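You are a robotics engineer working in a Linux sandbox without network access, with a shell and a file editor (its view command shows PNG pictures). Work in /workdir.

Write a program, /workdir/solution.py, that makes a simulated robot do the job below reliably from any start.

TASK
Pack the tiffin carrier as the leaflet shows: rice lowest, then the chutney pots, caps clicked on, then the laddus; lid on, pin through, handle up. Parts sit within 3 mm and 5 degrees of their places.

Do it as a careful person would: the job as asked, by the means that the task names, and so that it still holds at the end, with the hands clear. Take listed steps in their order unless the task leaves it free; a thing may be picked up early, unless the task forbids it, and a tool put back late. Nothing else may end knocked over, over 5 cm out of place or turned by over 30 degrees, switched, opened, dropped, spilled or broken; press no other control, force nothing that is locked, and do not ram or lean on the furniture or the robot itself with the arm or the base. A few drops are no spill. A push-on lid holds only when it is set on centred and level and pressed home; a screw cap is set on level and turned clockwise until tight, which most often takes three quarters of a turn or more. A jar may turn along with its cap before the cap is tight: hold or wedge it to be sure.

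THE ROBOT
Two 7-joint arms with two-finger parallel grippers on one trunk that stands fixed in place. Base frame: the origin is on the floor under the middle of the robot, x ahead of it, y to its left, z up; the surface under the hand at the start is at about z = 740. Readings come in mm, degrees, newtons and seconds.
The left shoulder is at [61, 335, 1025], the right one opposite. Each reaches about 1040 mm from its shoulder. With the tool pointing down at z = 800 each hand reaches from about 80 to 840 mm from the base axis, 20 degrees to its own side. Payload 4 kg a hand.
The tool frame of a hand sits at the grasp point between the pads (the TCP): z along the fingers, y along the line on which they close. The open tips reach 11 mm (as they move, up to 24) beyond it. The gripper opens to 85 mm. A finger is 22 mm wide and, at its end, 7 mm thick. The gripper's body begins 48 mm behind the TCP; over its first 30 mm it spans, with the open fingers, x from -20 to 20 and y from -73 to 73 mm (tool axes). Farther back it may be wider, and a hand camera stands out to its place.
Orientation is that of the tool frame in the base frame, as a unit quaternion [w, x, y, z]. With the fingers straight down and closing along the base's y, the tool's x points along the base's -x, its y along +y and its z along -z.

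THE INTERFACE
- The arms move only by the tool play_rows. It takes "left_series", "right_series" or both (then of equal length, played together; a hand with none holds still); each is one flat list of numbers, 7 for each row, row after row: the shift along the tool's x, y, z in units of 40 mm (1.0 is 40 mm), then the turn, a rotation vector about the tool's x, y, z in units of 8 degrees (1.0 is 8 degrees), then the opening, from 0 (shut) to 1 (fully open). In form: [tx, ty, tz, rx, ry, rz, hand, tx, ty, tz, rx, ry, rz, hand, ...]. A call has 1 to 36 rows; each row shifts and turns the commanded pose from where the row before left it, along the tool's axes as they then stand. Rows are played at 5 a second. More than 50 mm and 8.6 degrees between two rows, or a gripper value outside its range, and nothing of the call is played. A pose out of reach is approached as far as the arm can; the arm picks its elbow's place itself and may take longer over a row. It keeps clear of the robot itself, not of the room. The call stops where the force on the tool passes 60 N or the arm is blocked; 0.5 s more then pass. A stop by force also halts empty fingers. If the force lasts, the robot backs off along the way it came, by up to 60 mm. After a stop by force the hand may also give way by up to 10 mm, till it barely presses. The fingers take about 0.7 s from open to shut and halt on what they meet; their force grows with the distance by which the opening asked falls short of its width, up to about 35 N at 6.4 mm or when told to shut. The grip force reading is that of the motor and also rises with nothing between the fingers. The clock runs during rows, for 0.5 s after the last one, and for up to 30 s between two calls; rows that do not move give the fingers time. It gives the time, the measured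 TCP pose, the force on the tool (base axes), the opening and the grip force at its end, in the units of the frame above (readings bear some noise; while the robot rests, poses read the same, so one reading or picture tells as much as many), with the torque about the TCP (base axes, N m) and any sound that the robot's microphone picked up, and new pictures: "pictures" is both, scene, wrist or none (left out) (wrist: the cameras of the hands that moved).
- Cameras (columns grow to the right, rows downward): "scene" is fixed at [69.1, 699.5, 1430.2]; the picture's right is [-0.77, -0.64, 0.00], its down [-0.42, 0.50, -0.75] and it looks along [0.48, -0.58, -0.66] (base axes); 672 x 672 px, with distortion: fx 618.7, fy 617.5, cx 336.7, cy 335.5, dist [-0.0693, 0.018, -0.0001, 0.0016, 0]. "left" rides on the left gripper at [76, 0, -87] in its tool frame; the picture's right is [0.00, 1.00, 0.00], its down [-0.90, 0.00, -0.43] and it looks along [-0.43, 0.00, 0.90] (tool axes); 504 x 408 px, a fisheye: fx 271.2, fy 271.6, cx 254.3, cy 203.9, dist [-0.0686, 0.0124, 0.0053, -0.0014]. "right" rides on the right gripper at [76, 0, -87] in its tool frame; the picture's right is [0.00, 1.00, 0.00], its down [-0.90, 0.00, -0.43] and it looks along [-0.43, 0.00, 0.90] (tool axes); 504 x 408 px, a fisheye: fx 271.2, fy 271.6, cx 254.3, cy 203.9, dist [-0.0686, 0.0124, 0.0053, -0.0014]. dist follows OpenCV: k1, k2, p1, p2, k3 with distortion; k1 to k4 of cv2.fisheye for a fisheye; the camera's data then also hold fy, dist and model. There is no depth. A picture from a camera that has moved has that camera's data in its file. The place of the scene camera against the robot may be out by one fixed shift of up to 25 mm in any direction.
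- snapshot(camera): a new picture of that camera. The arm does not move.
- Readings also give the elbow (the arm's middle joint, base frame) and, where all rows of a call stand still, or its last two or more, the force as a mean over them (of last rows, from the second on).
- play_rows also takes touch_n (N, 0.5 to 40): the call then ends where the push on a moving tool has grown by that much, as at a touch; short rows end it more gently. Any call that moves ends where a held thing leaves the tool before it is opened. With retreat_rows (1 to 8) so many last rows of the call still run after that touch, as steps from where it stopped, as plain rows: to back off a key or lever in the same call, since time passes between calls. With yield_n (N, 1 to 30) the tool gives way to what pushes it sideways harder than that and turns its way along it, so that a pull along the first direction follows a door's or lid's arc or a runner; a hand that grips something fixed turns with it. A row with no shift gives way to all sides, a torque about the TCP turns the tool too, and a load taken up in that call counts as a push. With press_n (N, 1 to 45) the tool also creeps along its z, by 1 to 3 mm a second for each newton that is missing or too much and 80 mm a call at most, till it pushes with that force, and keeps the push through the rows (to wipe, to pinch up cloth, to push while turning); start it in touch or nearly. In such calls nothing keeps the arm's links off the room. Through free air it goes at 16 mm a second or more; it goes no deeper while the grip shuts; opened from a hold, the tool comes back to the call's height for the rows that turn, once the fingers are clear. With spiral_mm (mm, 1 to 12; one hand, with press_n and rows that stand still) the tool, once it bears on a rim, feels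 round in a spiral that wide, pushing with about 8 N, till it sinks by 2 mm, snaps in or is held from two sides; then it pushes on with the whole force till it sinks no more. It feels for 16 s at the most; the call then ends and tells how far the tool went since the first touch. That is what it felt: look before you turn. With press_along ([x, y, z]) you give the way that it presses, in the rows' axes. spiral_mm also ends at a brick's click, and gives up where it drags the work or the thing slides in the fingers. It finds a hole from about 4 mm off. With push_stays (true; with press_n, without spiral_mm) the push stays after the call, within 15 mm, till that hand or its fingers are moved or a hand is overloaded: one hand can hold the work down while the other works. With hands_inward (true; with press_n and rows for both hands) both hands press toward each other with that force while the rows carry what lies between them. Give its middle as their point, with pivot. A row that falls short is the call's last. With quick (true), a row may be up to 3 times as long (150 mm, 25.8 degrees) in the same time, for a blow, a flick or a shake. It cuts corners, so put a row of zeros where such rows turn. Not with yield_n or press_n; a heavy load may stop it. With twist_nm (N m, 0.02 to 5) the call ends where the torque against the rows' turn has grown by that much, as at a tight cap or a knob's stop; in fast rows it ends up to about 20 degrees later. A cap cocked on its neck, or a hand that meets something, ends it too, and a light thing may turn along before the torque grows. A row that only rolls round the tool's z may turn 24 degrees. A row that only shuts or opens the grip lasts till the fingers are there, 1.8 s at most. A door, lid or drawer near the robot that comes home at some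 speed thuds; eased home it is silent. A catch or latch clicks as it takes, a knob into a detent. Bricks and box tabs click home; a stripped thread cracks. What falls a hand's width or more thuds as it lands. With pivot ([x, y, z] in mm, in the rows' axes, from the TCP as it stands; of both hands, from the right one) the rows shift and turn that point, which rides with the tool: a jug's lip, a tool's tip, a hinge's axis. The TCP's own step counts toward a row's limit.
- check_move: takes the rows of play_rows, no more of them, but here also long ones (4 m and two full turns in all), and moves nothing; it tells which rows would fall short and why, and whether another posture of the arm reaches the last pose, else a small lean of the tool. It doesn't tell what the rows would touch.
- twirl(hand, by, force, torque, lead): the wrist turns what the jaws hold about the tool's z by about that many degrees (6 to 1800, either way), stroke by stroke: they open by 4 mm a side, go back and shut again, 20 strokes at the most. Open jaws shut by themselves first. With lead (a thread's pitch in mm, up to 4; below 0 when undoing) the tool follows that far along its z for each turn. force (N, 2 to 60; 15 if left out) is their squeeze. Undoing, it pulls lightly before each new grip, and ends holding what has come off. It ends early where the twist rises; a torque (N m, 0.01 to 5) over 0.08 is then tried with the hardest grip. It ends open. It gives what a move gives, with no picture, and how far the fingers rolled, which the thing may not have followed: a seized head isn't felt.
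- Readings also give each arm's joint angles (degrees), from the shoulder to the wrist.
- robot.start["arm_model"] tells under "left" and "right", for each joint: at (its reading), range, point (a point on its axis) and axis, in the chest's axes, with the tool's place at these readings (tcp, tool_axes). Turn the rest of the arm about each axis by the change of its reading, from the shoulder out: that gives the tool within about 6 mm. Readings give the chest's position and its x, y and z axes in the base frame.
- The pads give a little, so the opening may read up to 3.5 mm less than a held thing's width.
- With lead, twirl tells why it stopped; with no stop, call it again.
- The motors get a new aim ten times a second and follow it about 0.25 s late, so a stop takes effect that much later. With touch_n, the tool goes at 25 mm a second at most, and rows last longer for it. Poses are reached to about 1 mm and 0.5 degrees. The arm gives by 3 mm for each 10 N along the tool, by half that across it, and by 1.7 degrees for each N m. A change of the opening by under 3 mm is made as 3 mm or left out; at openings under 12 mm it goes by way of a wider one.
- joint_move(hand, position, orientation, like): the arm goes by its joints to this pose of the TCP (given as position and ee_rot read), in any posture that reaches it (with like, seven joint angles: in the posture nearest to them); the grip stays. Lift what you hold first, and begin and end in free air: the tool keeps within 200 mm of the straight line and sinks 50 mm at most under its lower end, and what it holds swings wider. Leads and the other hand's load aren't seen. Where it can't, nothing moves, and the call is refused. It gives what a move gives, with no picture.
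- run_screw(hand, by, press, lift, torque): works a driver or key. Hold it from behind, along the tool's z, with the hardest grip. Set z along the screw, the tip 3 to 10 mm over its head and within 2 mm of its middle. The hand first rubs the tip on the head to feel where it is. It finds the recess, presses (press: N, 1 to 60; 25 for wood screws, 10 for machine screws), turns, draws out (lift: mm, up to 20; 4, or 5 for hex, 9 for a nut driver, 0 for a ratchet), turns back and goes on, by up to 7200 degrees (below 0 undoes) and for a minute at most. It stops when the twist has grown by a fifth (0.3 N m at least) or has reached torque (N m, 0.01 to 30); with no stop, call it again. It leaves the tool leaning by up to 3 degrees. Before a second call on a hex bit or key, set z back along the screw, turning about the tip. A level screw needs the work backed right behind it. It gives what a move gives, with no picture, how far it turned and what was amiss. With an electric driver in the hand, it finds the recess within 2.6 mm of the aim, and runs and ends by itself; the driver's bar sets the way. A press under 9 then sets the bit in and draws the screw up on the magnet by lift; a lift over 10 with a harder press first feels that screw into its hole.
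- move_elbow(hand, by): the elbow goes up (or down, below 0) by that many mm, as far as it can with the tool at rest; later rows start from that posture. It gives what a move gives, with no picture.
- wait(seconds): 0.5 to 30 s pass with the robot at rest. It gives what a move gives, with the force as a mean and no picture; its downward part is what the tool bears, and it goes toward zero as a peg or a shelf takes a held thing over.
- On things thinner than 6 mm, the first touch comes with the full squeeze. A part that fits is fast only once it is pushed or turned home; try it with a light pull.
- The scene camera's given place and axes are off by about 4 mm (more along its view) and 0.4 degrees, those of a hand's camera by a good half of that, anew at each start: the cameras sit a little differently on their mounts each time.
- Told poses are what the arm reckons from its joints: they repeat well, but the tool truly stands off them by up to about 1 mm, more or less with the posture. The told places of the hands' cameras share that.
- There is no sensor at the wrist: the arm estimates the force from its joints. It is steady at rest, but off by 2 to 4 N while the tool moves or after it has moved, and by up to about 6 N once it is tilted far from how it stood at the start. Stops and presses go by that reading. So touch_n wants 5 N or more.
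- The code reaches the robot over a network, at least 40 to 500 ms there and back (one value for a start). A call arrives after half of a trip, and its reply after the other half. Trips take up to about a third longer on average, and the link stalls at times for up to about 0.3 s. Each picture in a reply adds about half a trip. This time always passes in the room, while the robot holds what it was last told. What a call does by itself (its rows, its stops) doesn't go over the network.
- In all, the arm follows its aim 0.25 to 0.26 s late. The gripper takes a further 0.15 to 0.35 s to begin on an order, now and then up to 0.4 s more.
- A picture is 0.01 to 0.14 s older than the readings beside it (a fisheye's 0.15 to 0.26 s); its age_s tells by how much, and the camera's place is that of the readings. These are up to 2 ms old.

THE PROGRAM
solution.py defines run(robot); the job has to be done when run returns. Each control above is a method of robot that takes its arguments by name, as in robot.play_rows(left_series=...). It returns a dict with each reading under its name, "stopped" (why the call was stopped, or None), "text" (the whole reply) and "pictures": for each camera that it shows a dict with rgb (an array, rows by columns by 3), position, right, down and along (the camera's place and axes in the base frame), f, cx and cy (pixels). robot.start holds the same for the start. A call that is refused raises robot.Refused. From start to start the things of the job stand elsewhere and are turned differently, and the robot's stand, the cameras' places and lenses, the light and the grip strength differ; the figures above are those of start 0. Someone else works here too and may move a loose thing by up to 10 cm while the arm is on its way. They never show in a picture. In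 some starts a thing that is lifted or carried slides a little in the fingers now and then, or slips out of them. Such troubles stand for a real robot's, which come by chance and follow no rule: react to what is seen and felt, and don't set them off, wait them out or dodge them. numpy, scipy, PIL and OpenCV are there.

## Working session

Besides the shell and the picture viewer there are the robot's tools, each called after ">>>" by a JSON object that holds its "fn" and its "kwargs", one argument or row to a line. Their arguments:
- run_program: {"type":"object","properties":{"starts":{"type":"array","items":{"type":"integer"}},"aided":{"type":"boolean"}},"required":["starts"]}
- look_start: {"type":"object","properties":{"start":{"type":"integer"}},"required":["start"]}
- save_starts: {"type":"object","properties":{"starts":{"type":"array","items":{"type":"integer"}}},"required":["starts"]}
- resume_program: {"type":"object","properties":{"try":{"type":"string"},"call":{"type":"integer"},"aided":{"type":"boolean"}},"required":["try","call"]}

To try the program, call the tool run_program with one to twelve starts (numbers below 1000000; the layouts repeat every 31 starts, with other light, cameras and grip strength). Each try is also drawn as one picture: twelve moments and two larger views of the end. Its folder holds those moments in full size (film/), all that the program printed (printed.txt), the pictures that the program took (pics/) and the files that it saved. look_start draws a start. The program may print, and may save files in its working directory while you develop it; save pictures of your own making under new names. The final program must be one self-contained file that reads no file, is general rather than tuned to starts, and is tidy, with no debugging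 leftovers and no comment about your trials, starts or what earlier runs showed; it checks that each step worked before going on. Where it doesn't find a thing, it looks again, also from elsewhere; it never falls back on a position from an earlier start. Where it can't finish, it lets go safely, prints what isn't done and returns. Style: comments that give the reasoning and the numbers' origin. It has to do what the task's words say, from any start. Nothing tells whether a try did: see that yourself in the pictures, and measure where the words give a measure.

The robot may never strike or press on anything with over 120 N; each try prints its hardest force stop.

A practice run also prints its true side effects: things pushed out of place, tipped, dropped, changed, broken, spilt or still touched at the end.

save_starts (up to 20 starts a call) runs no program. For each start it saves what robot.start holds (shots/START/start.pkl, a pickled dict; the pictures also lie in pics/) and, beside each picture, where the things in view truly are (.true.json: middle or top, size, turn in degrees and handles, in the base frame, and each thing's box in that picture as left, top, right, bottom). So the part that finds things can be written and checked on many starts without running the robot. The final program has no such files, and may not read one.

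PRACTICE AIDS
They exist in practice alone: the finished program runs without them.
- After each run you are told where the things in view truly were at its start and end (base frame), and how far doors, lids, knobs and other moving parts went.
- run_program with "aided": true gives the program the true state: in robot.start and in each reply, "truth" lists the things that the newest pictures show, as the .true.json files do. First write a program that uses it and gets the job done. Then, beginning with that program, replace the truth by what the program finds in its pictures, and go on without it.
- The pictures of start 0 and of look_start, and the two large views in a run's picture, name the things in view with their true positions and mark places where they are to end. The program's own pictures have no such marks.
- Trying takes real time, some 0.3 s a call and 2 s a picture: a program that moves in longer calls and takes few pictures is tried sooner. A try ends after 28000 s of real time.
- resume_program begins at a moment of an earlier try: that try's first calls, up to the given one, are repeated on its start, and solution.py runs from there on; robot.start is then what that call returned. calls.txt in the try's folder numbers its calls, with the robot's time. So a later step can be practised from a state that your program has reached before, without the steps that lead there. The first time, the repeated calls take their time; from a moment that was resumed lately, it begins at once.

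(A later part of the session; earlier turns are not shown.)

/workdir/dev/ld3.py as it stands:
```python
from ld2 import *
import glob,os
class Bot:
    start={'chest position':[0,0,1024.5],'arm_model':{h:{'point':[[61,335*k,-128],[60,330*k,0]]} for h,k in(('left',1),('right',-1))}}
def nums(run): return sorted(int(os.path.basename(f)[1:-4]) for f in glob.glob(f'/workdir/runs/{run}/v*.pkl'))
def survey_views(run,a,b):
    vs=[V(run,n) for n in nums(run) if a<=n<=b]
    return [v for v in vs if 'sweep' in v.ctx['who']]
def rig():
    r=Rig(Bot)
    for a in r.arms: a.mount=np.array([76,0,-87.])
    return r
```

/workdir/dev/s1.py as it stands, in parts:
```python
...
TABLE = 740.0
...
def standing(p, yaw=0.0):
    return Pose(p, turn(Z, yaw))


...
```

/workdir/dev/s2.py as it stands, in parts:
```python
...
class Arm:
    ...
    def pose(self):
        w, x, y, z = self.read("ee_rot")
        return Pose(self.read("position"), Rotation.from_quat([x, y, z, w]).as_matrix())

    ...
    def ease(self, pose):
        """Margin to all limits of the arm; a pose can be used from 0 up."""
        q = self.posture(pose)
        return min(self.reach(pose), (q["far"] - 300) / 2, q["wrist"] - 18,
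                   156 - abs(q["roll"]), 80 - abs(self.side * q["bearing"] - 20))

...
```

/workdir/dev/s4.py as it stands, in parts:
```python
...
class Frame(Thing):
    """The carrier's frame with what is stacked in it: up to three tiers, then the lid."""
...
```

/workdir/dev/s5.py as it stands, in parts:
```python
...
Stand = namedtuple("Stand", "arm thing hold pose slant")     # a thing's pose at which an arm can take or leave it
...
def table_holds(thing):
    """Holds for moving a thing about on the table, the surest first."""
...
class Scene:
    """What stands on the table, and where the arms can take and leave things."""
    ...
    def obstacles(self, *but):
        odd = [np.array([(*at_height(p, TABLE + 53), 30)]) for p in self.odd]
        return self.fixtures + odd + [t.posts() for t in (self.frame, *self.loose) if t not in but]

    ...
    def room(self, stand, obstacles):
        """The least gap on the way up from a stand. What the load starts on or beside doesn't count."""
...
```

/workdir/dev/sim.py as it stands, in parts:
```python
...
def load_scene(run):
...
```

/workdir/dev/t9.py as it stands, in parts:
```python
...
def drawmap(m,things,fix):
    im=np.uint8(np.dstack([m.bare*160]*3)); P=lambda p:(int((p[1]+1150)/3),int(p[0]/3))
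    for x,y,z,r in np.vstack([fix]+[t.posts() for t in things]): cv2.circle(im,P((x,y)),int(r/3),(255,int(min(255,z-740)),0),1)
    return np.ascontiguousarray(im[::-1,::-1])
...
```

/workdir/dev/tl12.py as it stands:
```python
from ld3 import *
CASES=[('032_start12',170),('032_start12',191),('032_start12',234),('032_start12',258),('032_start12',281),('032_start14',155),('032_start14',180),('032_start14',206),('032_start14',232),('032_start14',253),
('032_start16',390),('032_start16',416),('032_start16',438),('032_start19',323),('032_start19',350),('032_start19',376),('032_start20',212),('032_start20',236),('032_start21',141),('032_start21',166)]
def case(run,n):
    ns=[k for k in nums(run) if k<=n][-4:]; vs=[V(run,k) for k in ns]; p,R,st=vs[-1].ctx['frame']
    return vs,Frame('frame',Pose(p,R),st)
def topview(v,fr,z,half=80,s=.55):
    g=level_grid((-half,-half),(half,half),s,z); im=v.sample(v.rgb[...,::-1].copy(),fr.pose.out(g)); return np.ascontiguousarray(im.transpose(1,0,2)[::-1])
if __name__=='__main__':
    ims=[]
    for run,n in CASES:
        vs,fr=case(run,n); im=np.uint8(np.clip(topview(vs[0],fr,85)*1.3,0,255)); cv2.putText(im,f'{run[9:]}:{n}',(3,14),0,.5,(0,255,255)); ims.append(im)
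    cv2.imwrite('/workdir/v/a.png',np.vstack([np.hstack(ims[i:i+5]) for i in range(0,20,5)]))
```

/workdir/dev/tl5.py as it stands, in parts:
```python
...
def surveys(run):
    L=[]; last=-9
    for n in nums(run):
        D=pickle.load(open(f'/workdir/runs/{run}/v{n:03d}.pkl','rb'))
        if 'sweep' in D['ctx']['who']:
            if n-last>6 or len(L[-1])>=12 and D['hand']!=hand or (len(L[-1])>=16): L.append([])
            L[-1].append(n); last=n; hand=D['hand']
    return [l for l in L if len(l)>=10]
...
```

View /workdir/v/a.png

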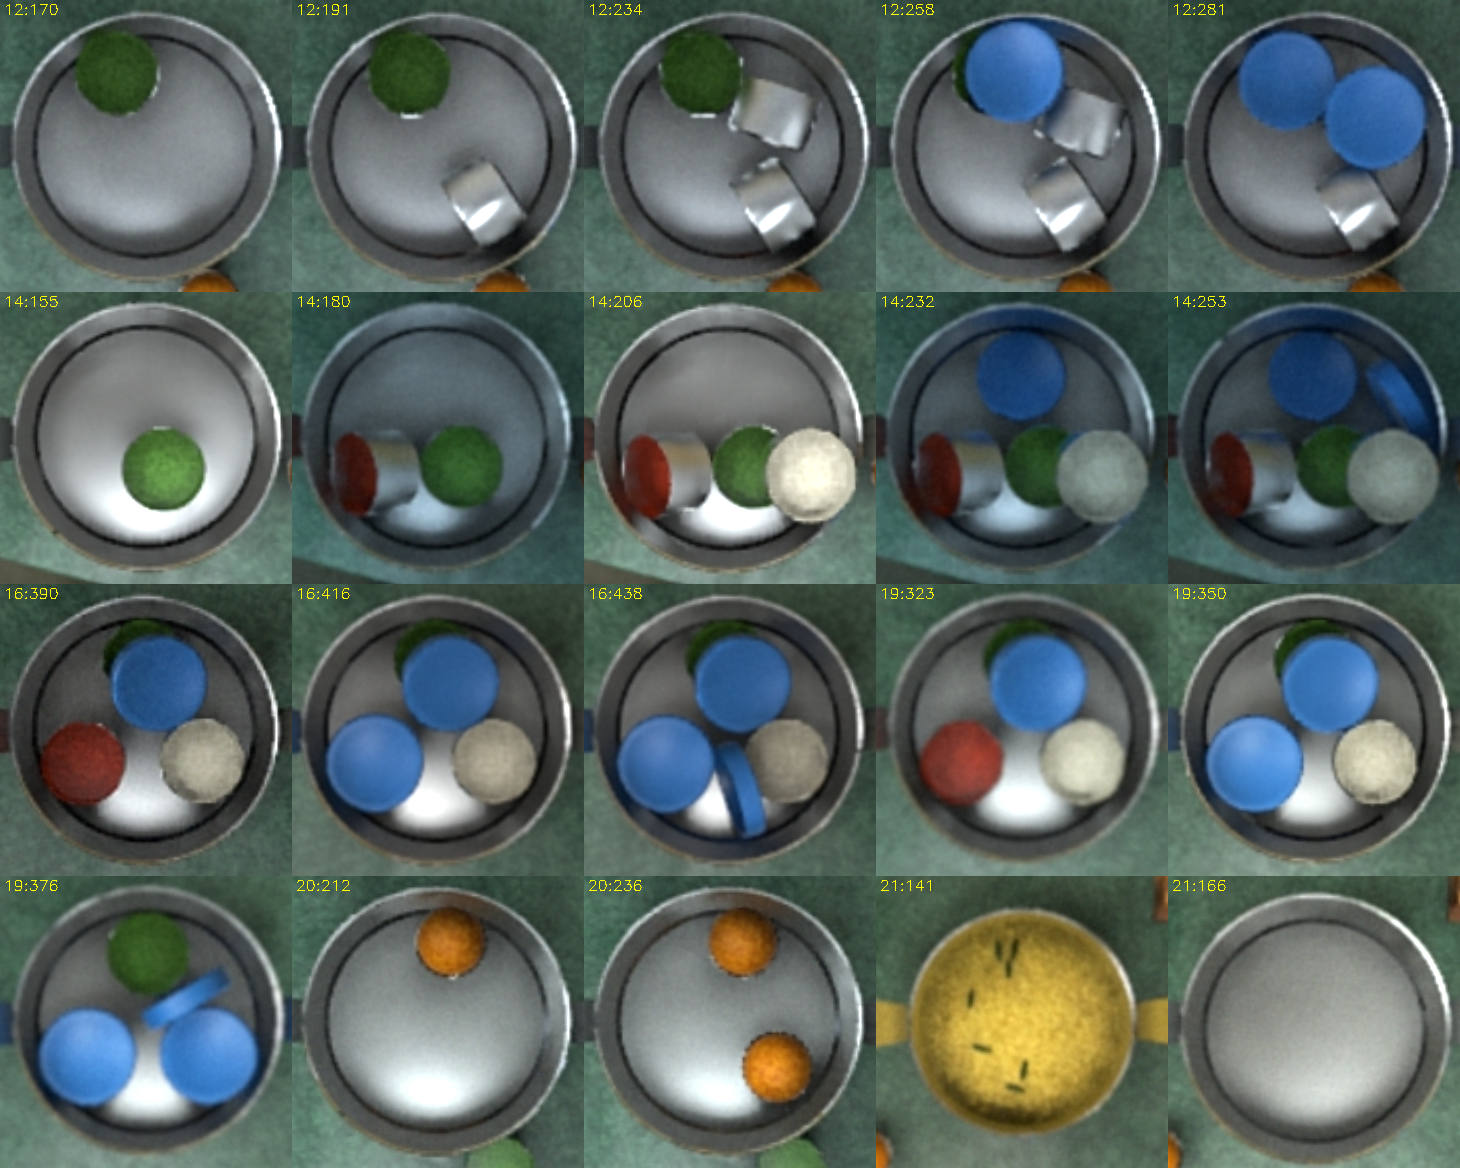

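```bash
cd /workdir/dev
export OMP_NUM_THREADS=1; (python3 sim.py 032_start12 032_start14 032_start16 > /tmp/s0.txt 2>&1 &  python3 sim.py 032_start19 032_start20 032_start21 > /tmp/s1.txt 2>&1; wait); cat /tmp/s0.txt /tmp/s1.txt | sed 's/\. / /g; s/\.\]/]/g' | cut -c1-260; grep -E "take|TROUB" ../runs/032_start21/dev.txt | cut -c1-100; cat > tl13.py <<'EOF'
from sim import *
m,th,hands=load_scene('032_start21'); r=rig(); sc=Scene(m,th,list(r.arms),0)
pin=[t for t in th if t.name=='pin'][0]; print(pin.pose.p,pin.pose.yaw)
sc.loose=[pin]; sc.frame=Frame('frame',standing((627,-41,TABLE),-87),4)
out=[]
for h,w in zip(table_holds(pin),range(999)):
    for a in r.arms:
        e=a.ease(pin.pose@h.tool)
        if e>-6:
            for sl in(False,True):
                st=Stand(a,pin,h,pin.pose,sl); sc.least_room=-30
                R=(pin.pose@h.tool).R
                out.append((round(sc.room(st,sc.obstacles(pin)),1),round(sc.room(st,sc.fixtures),1),round(e,1),a.name,sl,(pin.pose@h.tool).p.round(),R[:,2].round(2)))
for o in sorted(out,key=lambda o:-o[1])[:8]: print(o)
im=drawmap(m,[sc.frame,pin],np.vstack(sc.fixtures)); cv2.imwrite('/workdir/v/a.png',cv2.resize(im[40:300,100:420],None,fx=2.5,fy=2.5))
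EOF
python3 tl13.py
```

```text
032_start12 16: [frame r0r20 [637  46]>[585  35] by 20] 2s [white pot r25r20 [ 833 -101]>[ 567 -478]] [pin r0r20 [ 726 -297]>[ 567 -289]] H ['r'] 4s
032_start14 16: [frame r0r20 [604 113]>[525 110] by 30] 2s [laddu r35r20 [ 888 -103]>[ 567 -352]] H ['l'] 4s
032_start16 15: [frame l0r20 [520  59]>[510  50] by 0] 2s [red pot l25r11 [659  76]>[ 693 -226]] TROUBLE no upright lid is to be seen 3s
032_start19 16: [frame l0r20 [536   1]>[525 -10] by -70] 1s [pin r0r20 [ 626 -236]>[ 546 -247]] H ['r'] 3s
032_start20 16: [frame l0r20 [564 106]>[510 125] by 30] 3s [white pot r25r20 [ 864 -147]>[ 546 -457]] [pin r15r20 [718 -20]>[ 504 -100]] H ['l'] 4s
032_start21 16: [green pot r0r8 [563 -82]>[ 567 -394]] [frame l0r20 [659  60]>[630 -40] by 90] [frame r0r20 [630 -40]>[630 -40] by 90] 6s [pin l15r17 [792  63]>[ 567 -268]] H ['r'] 7s
#53 take green pot right [563.4 -82.5] lean0  t=169 real=161
#75 take frame left [658.5  60.2] lean0  t=226 real=209
#97 take frame right [629.7 -35.2] lean0  t=272 real=251
#117 take rice tier right [521.3 257. ] lean0  t=308 real=288
#143 take tier left [704.8 410.9] lean0  t=366 real=335
#166 take tier left [700.1 238.7] lean0  t=406 real=367
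#200 take lid left [495.4 480.7] lean15  t=477 real=434
#233 TROUBLE ['_run_code', '<module>', 'run', 'step'] h279 the pin can't be brought to its place
[792.2  62.9 748.3] -38.68492568063483
(19.7, 20, np.float64(4.9), 'left', False, array([809.,  45., 769.]), array([ 0.3, -0. , -0.9]))
(-0.8, 20, np.float64(4.9), 'left', True, array([809.,  45., 769.]), array([ 0.3, -0. , -0.9]))
(20, 20, 3.1, 'left', False, array([843.,  22., 768.]), array([ 0.4, -0.3, -0.9]))
(20, 20, 3.1, 'left', True, array([843.,  22., 768.]), array([ 0.4, -0.3, -0.9]))
(20, 20, np.float64(8.5), 'left', False, array([843.,  22., 768.]), array([ 0.4, -0.3, -0.9]))
(20, 20, np.float64(8.5), 'left', True, array([843.,  22., 768.]), array([ 0.4, -0.3, -0.9]))
(19.3, 20, -4.5, 'left', False, array([806.,  48., 769.]), array([ 0.5, -0.2, -0.9]))
(-0.2, 20, -4.5, 'left', True, array([806.,  48., 769.]), array([ 0.5, -0.2, -0.9]))
```

View /workdir/v/a.png

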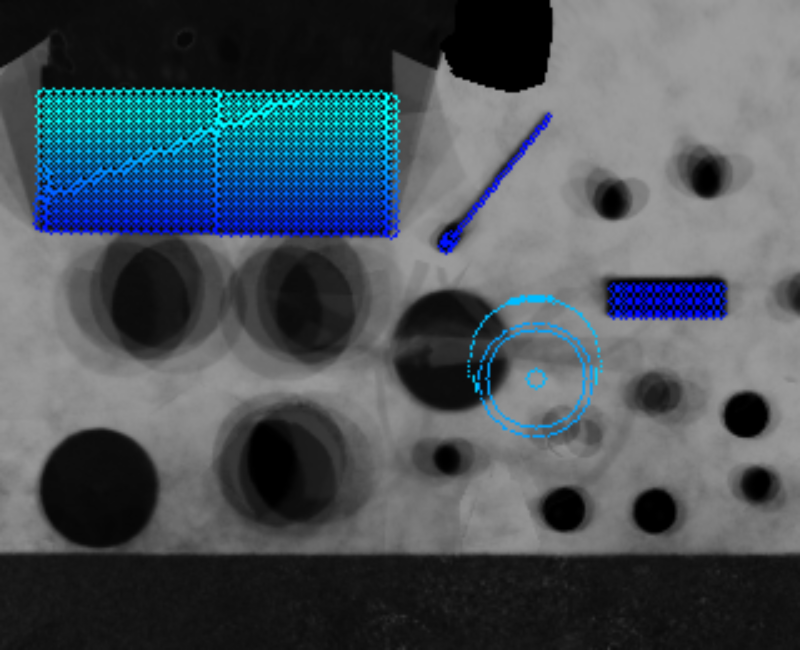

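```bash
cd /workdir/dev; ls | head -150 | tr '\n' ' '; echo; wc -l s?.py dbg.py; cat mk2.sh
```

```text
NOTES.md bak27 bak31 base.py cache cal.py cal020.pkl col.py dbg.py e1.py e10.py e11.py e12.py e13.py e14.py e15.py e16.py e17.py e18.py e19.py e2.py e3.py e4.py e5.py e6.py e7.py e7lib.py e8.py e9.py ed.py gr.py lay.py ld.py ld2.py ld3.py lg.py m1.py mk.sh mk2.sh p1.py p2.py p3.py p4.py p5.py p6.py p7.py p8.py plan1.py plan2.py plan3.py plan4.py plan5.py rect.py s1.py s1_old.py s2.py s2_old.py s3.py s3_old.py s4.py s5.py s6.py s6_024.py s6_025.py show.py sim.py sol_025.py st1.py st2.py t1.py t10.py t11.py t12.py t13.py t14.py t2.py t20.py t21.py t22.py t23.py t24.py t25.py t26.py t27.py t28.py t3.py t4.py t5.py t6.py t7.py t8.py t9.py tilted.pkl tl1.py tl10.py tl11.py tl12.py tl13.py tl2.py tl3.py tl4.py tl5.py tl6.py tl7.py tl8.py tl9.py tr.py 
   207 s1.py
   220 s2.py
   266 s3.py
   385 s4.py
   329 s5.py
   607 s6.py
    98 dbg.py
  2112 total
#!/bin/bash
cd /workdir/dev; cat "$@" > /workdir/solution.py
```

```bash
cd /workdir/dev; cat s1.py s2.py
```

```text
"""Packs the tiffin carrier in the leaflet's order.

Lengths are in mm, angles in degrees. "Frame axes" have their origin on the
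table under the middle of the carrier's frame, x through the two uprights and
y towards the side on which the handle lies folded.
"""
from collections import Counter, namedtuple
from contextlib import suppress
from copy import copy
from functools import cached_property, lru_cache, partial
from itertools import chain, combinations, islice, product

import cv2
import numpy as np
from scipy.optimize import least_squares
from scipy.spatial.distance import cdist
from scipy.spatial.transform import Rotation

TABLE = 740.0
X, Y, Z = np.eye(3)


class Trouble(Exception):
    """A step could not be done."""


class Slip(Trouble):
    """A held thing has left the fingers."""


class OutOfReach(Trouble):
    """The arm has gone as far as it can, which is short of its goal."""


# ---------------------------------------------------------------- geometry

def unit(v):
    v = np.asarray(v, float)
    return v / (np.linalg.norm(v, axis=-1, keepdims=True) + 1e-12)


def turn(axis, degrees):
    return cv2.Rodrigues(np.radians(degrees) * np.asarray(axis, float))[0]


def turn_vector(matrix):
    return np.degrees(Rotation.from_matrix(matrix).as_rotvec())


def angle_between(a, b):
    return float(np.degrees(np.arccos(np.clip(np.dot(a, b), -1, 1))))


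def heading(v):
    return float(np.degrees(np.arctan2(v[1], v[0])))


def polar(radius, degrees, z=0.0):
    a = np.radians(degrees)
    return np.stack(np.broadcast_arrays(radius * np.cos(a), radius * np.sin(a), z), -1).astype(float)


def wrap(degrees):
    return (degrees + 180.0) % 360.0 - 180.0


def flat(v):
    return np.asarray(v, float) * (1, 1, 0)


def apart(a, b):
    """Distance as seen from above."""
    return float(np.hypot(a[0] - b[0], a[1] - b[1]))


def at_height(p, z):
    return np.array([p[0], p[1], z], float)


class Pose:
    """A place p and axes R (columns)."""

    def __init__(self, p, R=np.eye(3)):
        self.p, self.R = np.array(p, float), np.array(R, float)

    @property
    def yaw(self):
        return heading(self.R[:, 0])

    def out(self, local):
        return np.asarray(local, float) @ self.R.T + self.p

    def into(self, points):
        return (np.asarray(points, float) - self.p) @ self.R

    def __matmul__(self, other):
        return Pose(self.out(other.p), self.R @ other.R)

    def inverse(self):
        return Pose(-self.p @ self.R, self.R.T)

    def moved(self, shift):
        return Pose(self.p + shift, self.R)

    def lifted_to(self, z):
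        return Pose(at_height(self.p, z), self.R)


def difference(a, b):
    """How far two poses differ, in mm or degrees, whichever is more."""
    return max(np.linalg.norm(a.p - b.p), np.linalg.norm(turn_vector(a.R.T @ b.R)))


def standing(p, yaw=0.0):
    return Pose(p, turn(Z, yaw))


DOWN = np.diag([-1.0, 1.0, -1.0])  # the tool pointing down, its camera on the -x side


def pointing_down(yaw, lean=0.0):
    """Tool axes with the camera on the side opposite to `yaw`.

    A positive lean tips the fingers about their closing line towards `yaw`,
    so the pads stay upright and the wrist goes over to the camera's side.
    """
    return turn(Z, yaw) @ turn(Y, -lean) @ DOWN


def yaw_and_tilt(R):
    """Splits tool axes into turn(Z, yaw) @ turn(tilt) @ DOWN, with a level tilt vector."""
    tilt = unit((R[1, 2], -R[0, 2], 0)) * angle_between(R[:, 2], -Z)
    yaw = heading(-(turn(tilt, -1) @ R)[:, 0])
    return yaw, turn(Z, -yaw) @ tilt


# ------------------------------------------------------------ hand's shape

def tip_reach(width):
    """How far the finger tips stand beyond the TCP: 11 mm open, 24 mm shut.

    Each finger swings on a 57 mm link, which is upright at an opening of 10 mm.
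    """
    return -32.6 + np.sqrt(57.15 ** 2 - (width / 2 - 5.1) ** 2)


def tips_at(point, R, width):
    """The tool's pose that has the middle of the finger tips at the point."""
    return Pose(point - R[:, 2] * tip_reach(width), R)


@lru_cache(None)
def hand_blocks(width):
    """The hand as blocks in tool axes, each its middle and three half edges.

    The sizes were measured in pictures of one hand taken by the other.
    """
    w, tip = width / 2, tip_reach(width)
    boxes = [((0, w + 3.5, tip - 18.75), (11, 3.5, 18.75)),  # pad
             ((0, w + 9.5, tip - 21), (8, 2.5, 17)),         # its backing
             ((0, 0, -62), (19, 32, 14)),                    # palm
             ((0, 0, -86), (19, 42, 14)),
             ((-44, 0, -103), (12, 17, 19)),                 # block opposite the camera
             ((83, 0, -99), (18, 16, 17)),                   # camera
             ((56, 0, -153), (20, 46, 13))]                  # housing above it
    blocks = [np.vstack([middle, np.diag(half)]) for middle, half in boxes]
    joint, knuckle = np.array([0, w + 7.6, tip - 43.7]), np.array([0, w + 26, tip - 51])
    crank = np.array([0, np.interp(width, (0, 17, 47, 85), (52.5, 56, 61, 64.5)),
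                      np.interp(width, (0, 17, 47, 85), (-61, -65, -74, -86))])
    for a, b, half in (((0, 12.7, -80), joint, 19.5), (joint, knuckle, 13.5), (knuckle, crank, 13.5)):
        along = unit(b - a)  # the finger's links are 13 mm thick
        blocks.append(np.array([(a + b) / 2, half * X, (b - a) / 2 + 4 * along, 6.5 * np.cross(X, along)]))
    return blocks + [b * (1, -1, 1) for b in blocks if b[0, 1] > 0]


@lru_cache(None)
def hand_balls(width):
    """The hand as rows of x, y, z and a radius: its blocks' surfaces, and the wrist."""
    balls = [(0, 0, -z, 39) for z in range(135, 290, 25)]
    for block in hand_blocks(width):
        steps = [np.linspace(-1, 1, 2 + int(np.linalg.norm(half) / 6)) for half in block[1:]]
        balls += [(*(block[0] + np.dot(s, block[1:])), 0) for s in product(*steps) if np.abs(s).max() == 1]
    return np.array(balls)


def placed(pose, balls):
    return np.column_stack([pose.out(balls[:, :3]), balls[:, 3]])


def clearance(balls, obstacles):
    """The least gap, up to 20, between balls and obstacles.

    An obstacle is made of upright posts: rows of x, y, the top's height and a radius.
    """
    least, low = 20.0, balls[:, 2] - balls[:, 3]
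    for posts in obstacles:
        middle = posts[:, :2].mean(0)
        extent = (np.linalg.norm(posts[:, :2] - middle, axis=1) + posts[:, 3]).max() + least
        near = balls[(low < posts[:, 2].max() + least)
                     & (np.linalg.norm(balls[:, :2] - middle, axis=1) - balls[:, 3] < extent)]
        if len(near):
            side, over = cdist(near[:, :2], posts[:, :2]) - posts[:, 3], near[:, 2:3] - posts[:, 2]
            gaps = np.where((side > 0) & (over > 0), np.sqrt(side * side + over * over), np.maximum(side, over))
            least = min(least, (gaps - near[:, 3:]).min())
    return float(least)


# -------------------------------------------------------------------- arms

UPPER_ARM, FOREARM, WRIST_TO_TCP = 420.8, 314.3, 309.2  # from the arm model's joint points
ROW_MM, ROW_DEGREES, FULL_OPENING = 40.0, 8.0, 85.0     # units of play_rows
CRUISE = TABLE + 280  # here a held tier, 53 mm under the TCP, passes 20 mm over the frame


class Arm:
    """One arm, moved along straight legs with its elbow up."""

    def __init__(self, rig, name):
        self.rig, self.name = rig, name
        self.side = 1 if name == "left" else -1
        chest = np.array(rig.reading["chest position"], float)
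        first, second = rig.reading["arm_model"][name]["point"][:2]
        self.shoulder = chest + at_height(first, second[2])
        self.opening = FULL_OPENING  # as commanded
        self.cruise = CRUISE         # the height at which it crosses the table
        self.pivot = np.zeros(3)     # the point, in tool axes, that keeps to straight lines
        self.mount, self.mount_error = None, np.zeros(6)
        self.parking = self.station(40 * self.side, 400, 1130, -90 * self.side)

    def read(self, what):
        return self.rig.reading[f"{self.name}_{what}"]

    @property
    def pose(self):
        w, x, y, z = self.read("ee_rot")
        return Pose(self.read("position"), Rotation.from_quat([x, y, z, w]).as_matrix())

    @property
    def width(self):
        return float(self.read("grip_width"))

    def station(self, bearing, far, z, roll=0.0, lean=0.0):
        """A pose as seen from the shoulder; at a roll of 0 the camera is on the far side."""
        return Pose(at_height(self.shoulder + polar(far, bearing), z), pointing_down(bearing + 180 + roll, lean))

    def posture(self, pose):
        """The elbow-up posture for a pose."""
        to_wrist = pose.p - WRIST_TO_TCP * pose.R[:, 2] - self.shoulder
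        far = np.linalg.norm(to_wrist)
        d = min(max(far, 150), UPPER_ARM + FOREARM - 1)
        pitch = np.arccos(to_wrist[2] / far) - np.arccos((UPPER_ARM ** 2 + d * d - FOREARM ** 2) / (2 * UPPER_ARM * d))
        upper = unit(flat(to_wrist)) * np.sin(pitch) + Z * np.cos(pitch)
        fore = unit(to_wrist * d / far - UPPER_ARM * upper)
        return dict(far=far, bearing=heading(to_wrist), pitch=np.degrees(pitch), fore=fore,
                    elbow=angle_between(upper, fore), wrist=angle_between(fore, pose.R[:, 2]),
                    roll=-heading(fore @ pose.R))

    def reach(self, pose):
        """Margin, roughly in degrees, to a straight elbow and to the end of joint 6."""
        q = self.posture(pose)
        return min((722 - q["far"]) / 2, 110 - q["wrist"])

    def ease(self, pose):
        """Margin to all limits of the arm; a pose can be used from 0 up."""
        q = self.posture(pose)
        return min(self.reach(pose), (q["far"] - 300) / 2, q["wrist"] - 18,
                   156 - abs(q["roll"]), 80 - abs(self.side * q["bearing"] - 20))

    def drawn_in(self, pose):
        """The pose, drawn towards the shoulder as far as the arm's reach asks."""
        inward = unit(flat(self.shoulder - pose.p))
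        for _ in range(12):
            margin = self.reach(pose)
            if margin > -0.2:
                break
            pose = pose.moved(inward * (0.5 - 2.2 * margin))
        return pose

    def balls(self, pose, width):
        """Hand, wrist joint and forearm at a pose, for `clearance`."""
        wrist = pose.p - WRIST_TO_TCP * pose.R[:, 2]
        forearm = wrist - np.outer((0, 50, 100, 150), self.posture(pose)["fore"])
        return np.vstack([placed(pose, hand_balls(round(width))), np.column_stack([forearm, np.full(4, 55)])])

    def wound(self, pose):
        """The pose's yaw and tilt, the yaw counted so that joint 7 needn't cross its stop.

        The stop lies where the camera points back along the forearm.
        """
        q, (yaw, tilt) = self.posture(pose), yaw_and_tilt(pose.R)
        near = q["bearing"] + 180 - q["roll"]
        return np.array([near + wrap(yaw - near), *tilt])

    def legs(self, stops, step):
        """Poses through the stops, one for a row, with a gentle start and end of each leg.

        The tilt turns along with the yaw, which keeps a load level. Short
        steps turn slowly too: the wrist lags, and would cut a fast swing by 4 mm.
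        """
        poses = []
        for a, b in zip(stops, stops[1:]):
            first, change = self.wound(a), self.wound(b) - self.wound(a)
            if abs(wrap(change[0])) < 10:
                change[0] = wrap(change[0])
            start, way = a.out(self.pivot), b.out(self.pivot) - a.out(self.pivot)
            count = int(np.ceil(max(np.linalg.norm(way) / step, np.linalg.norm(change) / min(step / 2, 7.5), 1e-6)))
            for share in np.cumsum([0.5] + [1.0] * (count - 1) + [0.5]) / count:
                yaw, *tilt = first + share * change
                R = turn(Z, yaw) @ turn(tilt, 1) @ DOWN
                poses.append(Pose(start + share * way - R @ self.pivot, R))
        return poses

    def ascent(self, pose, slant=False, top=0.0):
        """Poses from this one up to a height, upright or slanting with the tool, drawn in to stay in reach."""
        back = slant * flat(pose.R[:, 2]) / pose.R[2, 2]
        rise = max((top or self.cruise) - pose.p[2], 0)
        heights = [h for h in (5, 15, *range(35, 300, 25)) if h < rise - 4] + [rise]
        return [pose] + [self.drawn_in(pose.moved(h * Z + max(h - 15, 0) * back)) for h in heights]

    def crossing(self, start, goal):
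        return [self.drawn_in(p) for p in self.legs([start, goal], 36)[:-1]] + [goal]

    def play(self, poses, opening=None, still=0, **options):
        """Plays the poses, one a row. Returns whether that ended at a touch.

        Rows are counted from the measured pose, which takes out the arm's sag.
        """
        if opening is not None:
            self.opening = float(np.clip(opening, 0, FULL_OPENING))
        poses = list(poses)
        poses += [poses[-1] if poses else self.pose] * still
        while poses:
            here, series = self.pose, []
            while poses and len(series) < 36 * 7:
                step = here.inverse() @ poses[0]
                row = np.concatenate([step.p / ROW_MM, turn_vector(step.R) / ROW_DEGREES])
                length = max(np.linalg.norm(row[:3]) / 1.2, np.linalg.norm(row[3:]) / 1.05)
                if length > 1:  # more than a row may take
                    row /= np.ceil(length)
                    here = here @ Pose(row[:3] * ROW_MM, turn(row[3:], ROW_DEGREES))
                else:
                    here = poses.pop(0)
                series += [*map(float, row), self.opening / FULL_OPENING]
            reply = self.rig.call("play_rows", **{f"{self.name}_series": series}, **options)
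            if reply["stopped"] and "touch_n" in options and "as was asked" in reply["stopped"]:
                return True
            if reply["stopped"]:
                kind = Slip if "left the tool" in reply["stopped"] else Trouble
                raise kind(f"the {self.name} arm was {reply['stopped'].split(';')[0]}")
            if "out of reach" in reply["text"] and difference(self.pose, here) > 3:
                raise OutOfReach(f"the {self.name} arm can't reach its goal")
        return False

    def move(self, *stops, step=40.0, **options):
        return self.play(self.legs([self.pose, *stops], step), **options)

    def feel(self, goal, step):
        """Moves until something is met, and returns whether it was.

        The force reading wanders by up to 4 N, so a touch must come twice at one place.
        """
        last = None
        while self.move(goal, step=step, touch_n=6, still=2):
            if last is not None and np.linalg.norm(self.pose.p - last) < 2:
                return True
            last = self.pose.p
        return False

    def travel(self, *stops, top=0.0, **options):
        """Rises, crosses to the first stop and goes on through the others.

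        Two still rows end it, as a picture is up to 0.26 s older than its readings.
        """
        up = self.ascent(self.pose, top=top)
        self.play(up[1:] + self.crossing(up[-1], stops[0]) + list(stops[1:]), still=2, **options)
        # The arm spreads each roll over its joints, which swings the elbow aside; joint 3 shows how far.
        _, pitch, swing = self.read("joint angles")[:3]
        if abs(swing) > 25 and pitch > 10:
            self.rig.call("move_elbow", hand=self.name, by=150)

    def grip(self, opening):
        """Sets the opening. A thing that is lost as the fingers close still lies between them, so they go on."""
        for _ in range(3):
            with suppress(Slip):
                self.play([], opening, still=3)
                break

    def park(self):
        """Rises from any posture and goes by the joints into the elbow-up one, beside the work."""
        up = self.ascent(self.pose, top=self.cruise + 40)
        near = at_height(self.shoulder + 400 * unit(flat(up[-1].p - self.shoulder)), 1110)
        with suppress(OutOfReach):  # in another posture the arm reaches less far, but it still rises
            self.play(up[1:] + self.legs([up[-1], Pose(near, pointing_down(yaw_and_tilt(up[-1].R)[0]))], 40))
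        q = self.posture(self.parking)
        like = [-self.side * q["bearing"], q["pitch"], 0, q["elbow"], 0, q["wrist"], self.side * q["roll"]]
        x, y, z, w = Rotation.from_matrix(self.parking.R).as_quat()
        self.rig.call("joint_move", hand=self.name, position=[float(v) for v in self.parking.p],
                      orientation=[float(v) for v in (w, x, y, z)], like=[float(v) for v in like])

    def viewpoint(self, point, R, z=0.0):
        """The pose that has the camera above the point, as far as the arm reaches."""
        return self.drawn_in(Pose(at_height(point - R @ self.mount, z or self.cruise), R))

    def look(self):
        picture = self.rig.call("snapshot", camera=self.name)["pictures"][self.name]
        if self.mount is None:
            self.mount = self.pose.into(picture["position"])
        return View(picture, self.pose, self.width, self.mount, self.mount_error)


class Rig:
    """The robot and its latest readings."""

    def __init__(self, robot):
        self.robot, self.reading = robot, dict(robot.start)
        self.left, self.right = Arm(self, "left"), Arm(self, "right")
        self.arms = (self.right, self.left)

    def call(self, control, **arguments):
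        try:
            reply = getattr(self.robot, control)(**arguments)
        except self.robot.Refused as refusal:
            raise Trouble(f"{control} was refused: {refusal}") from None
        self.reading.update(reply)
        return reply
```

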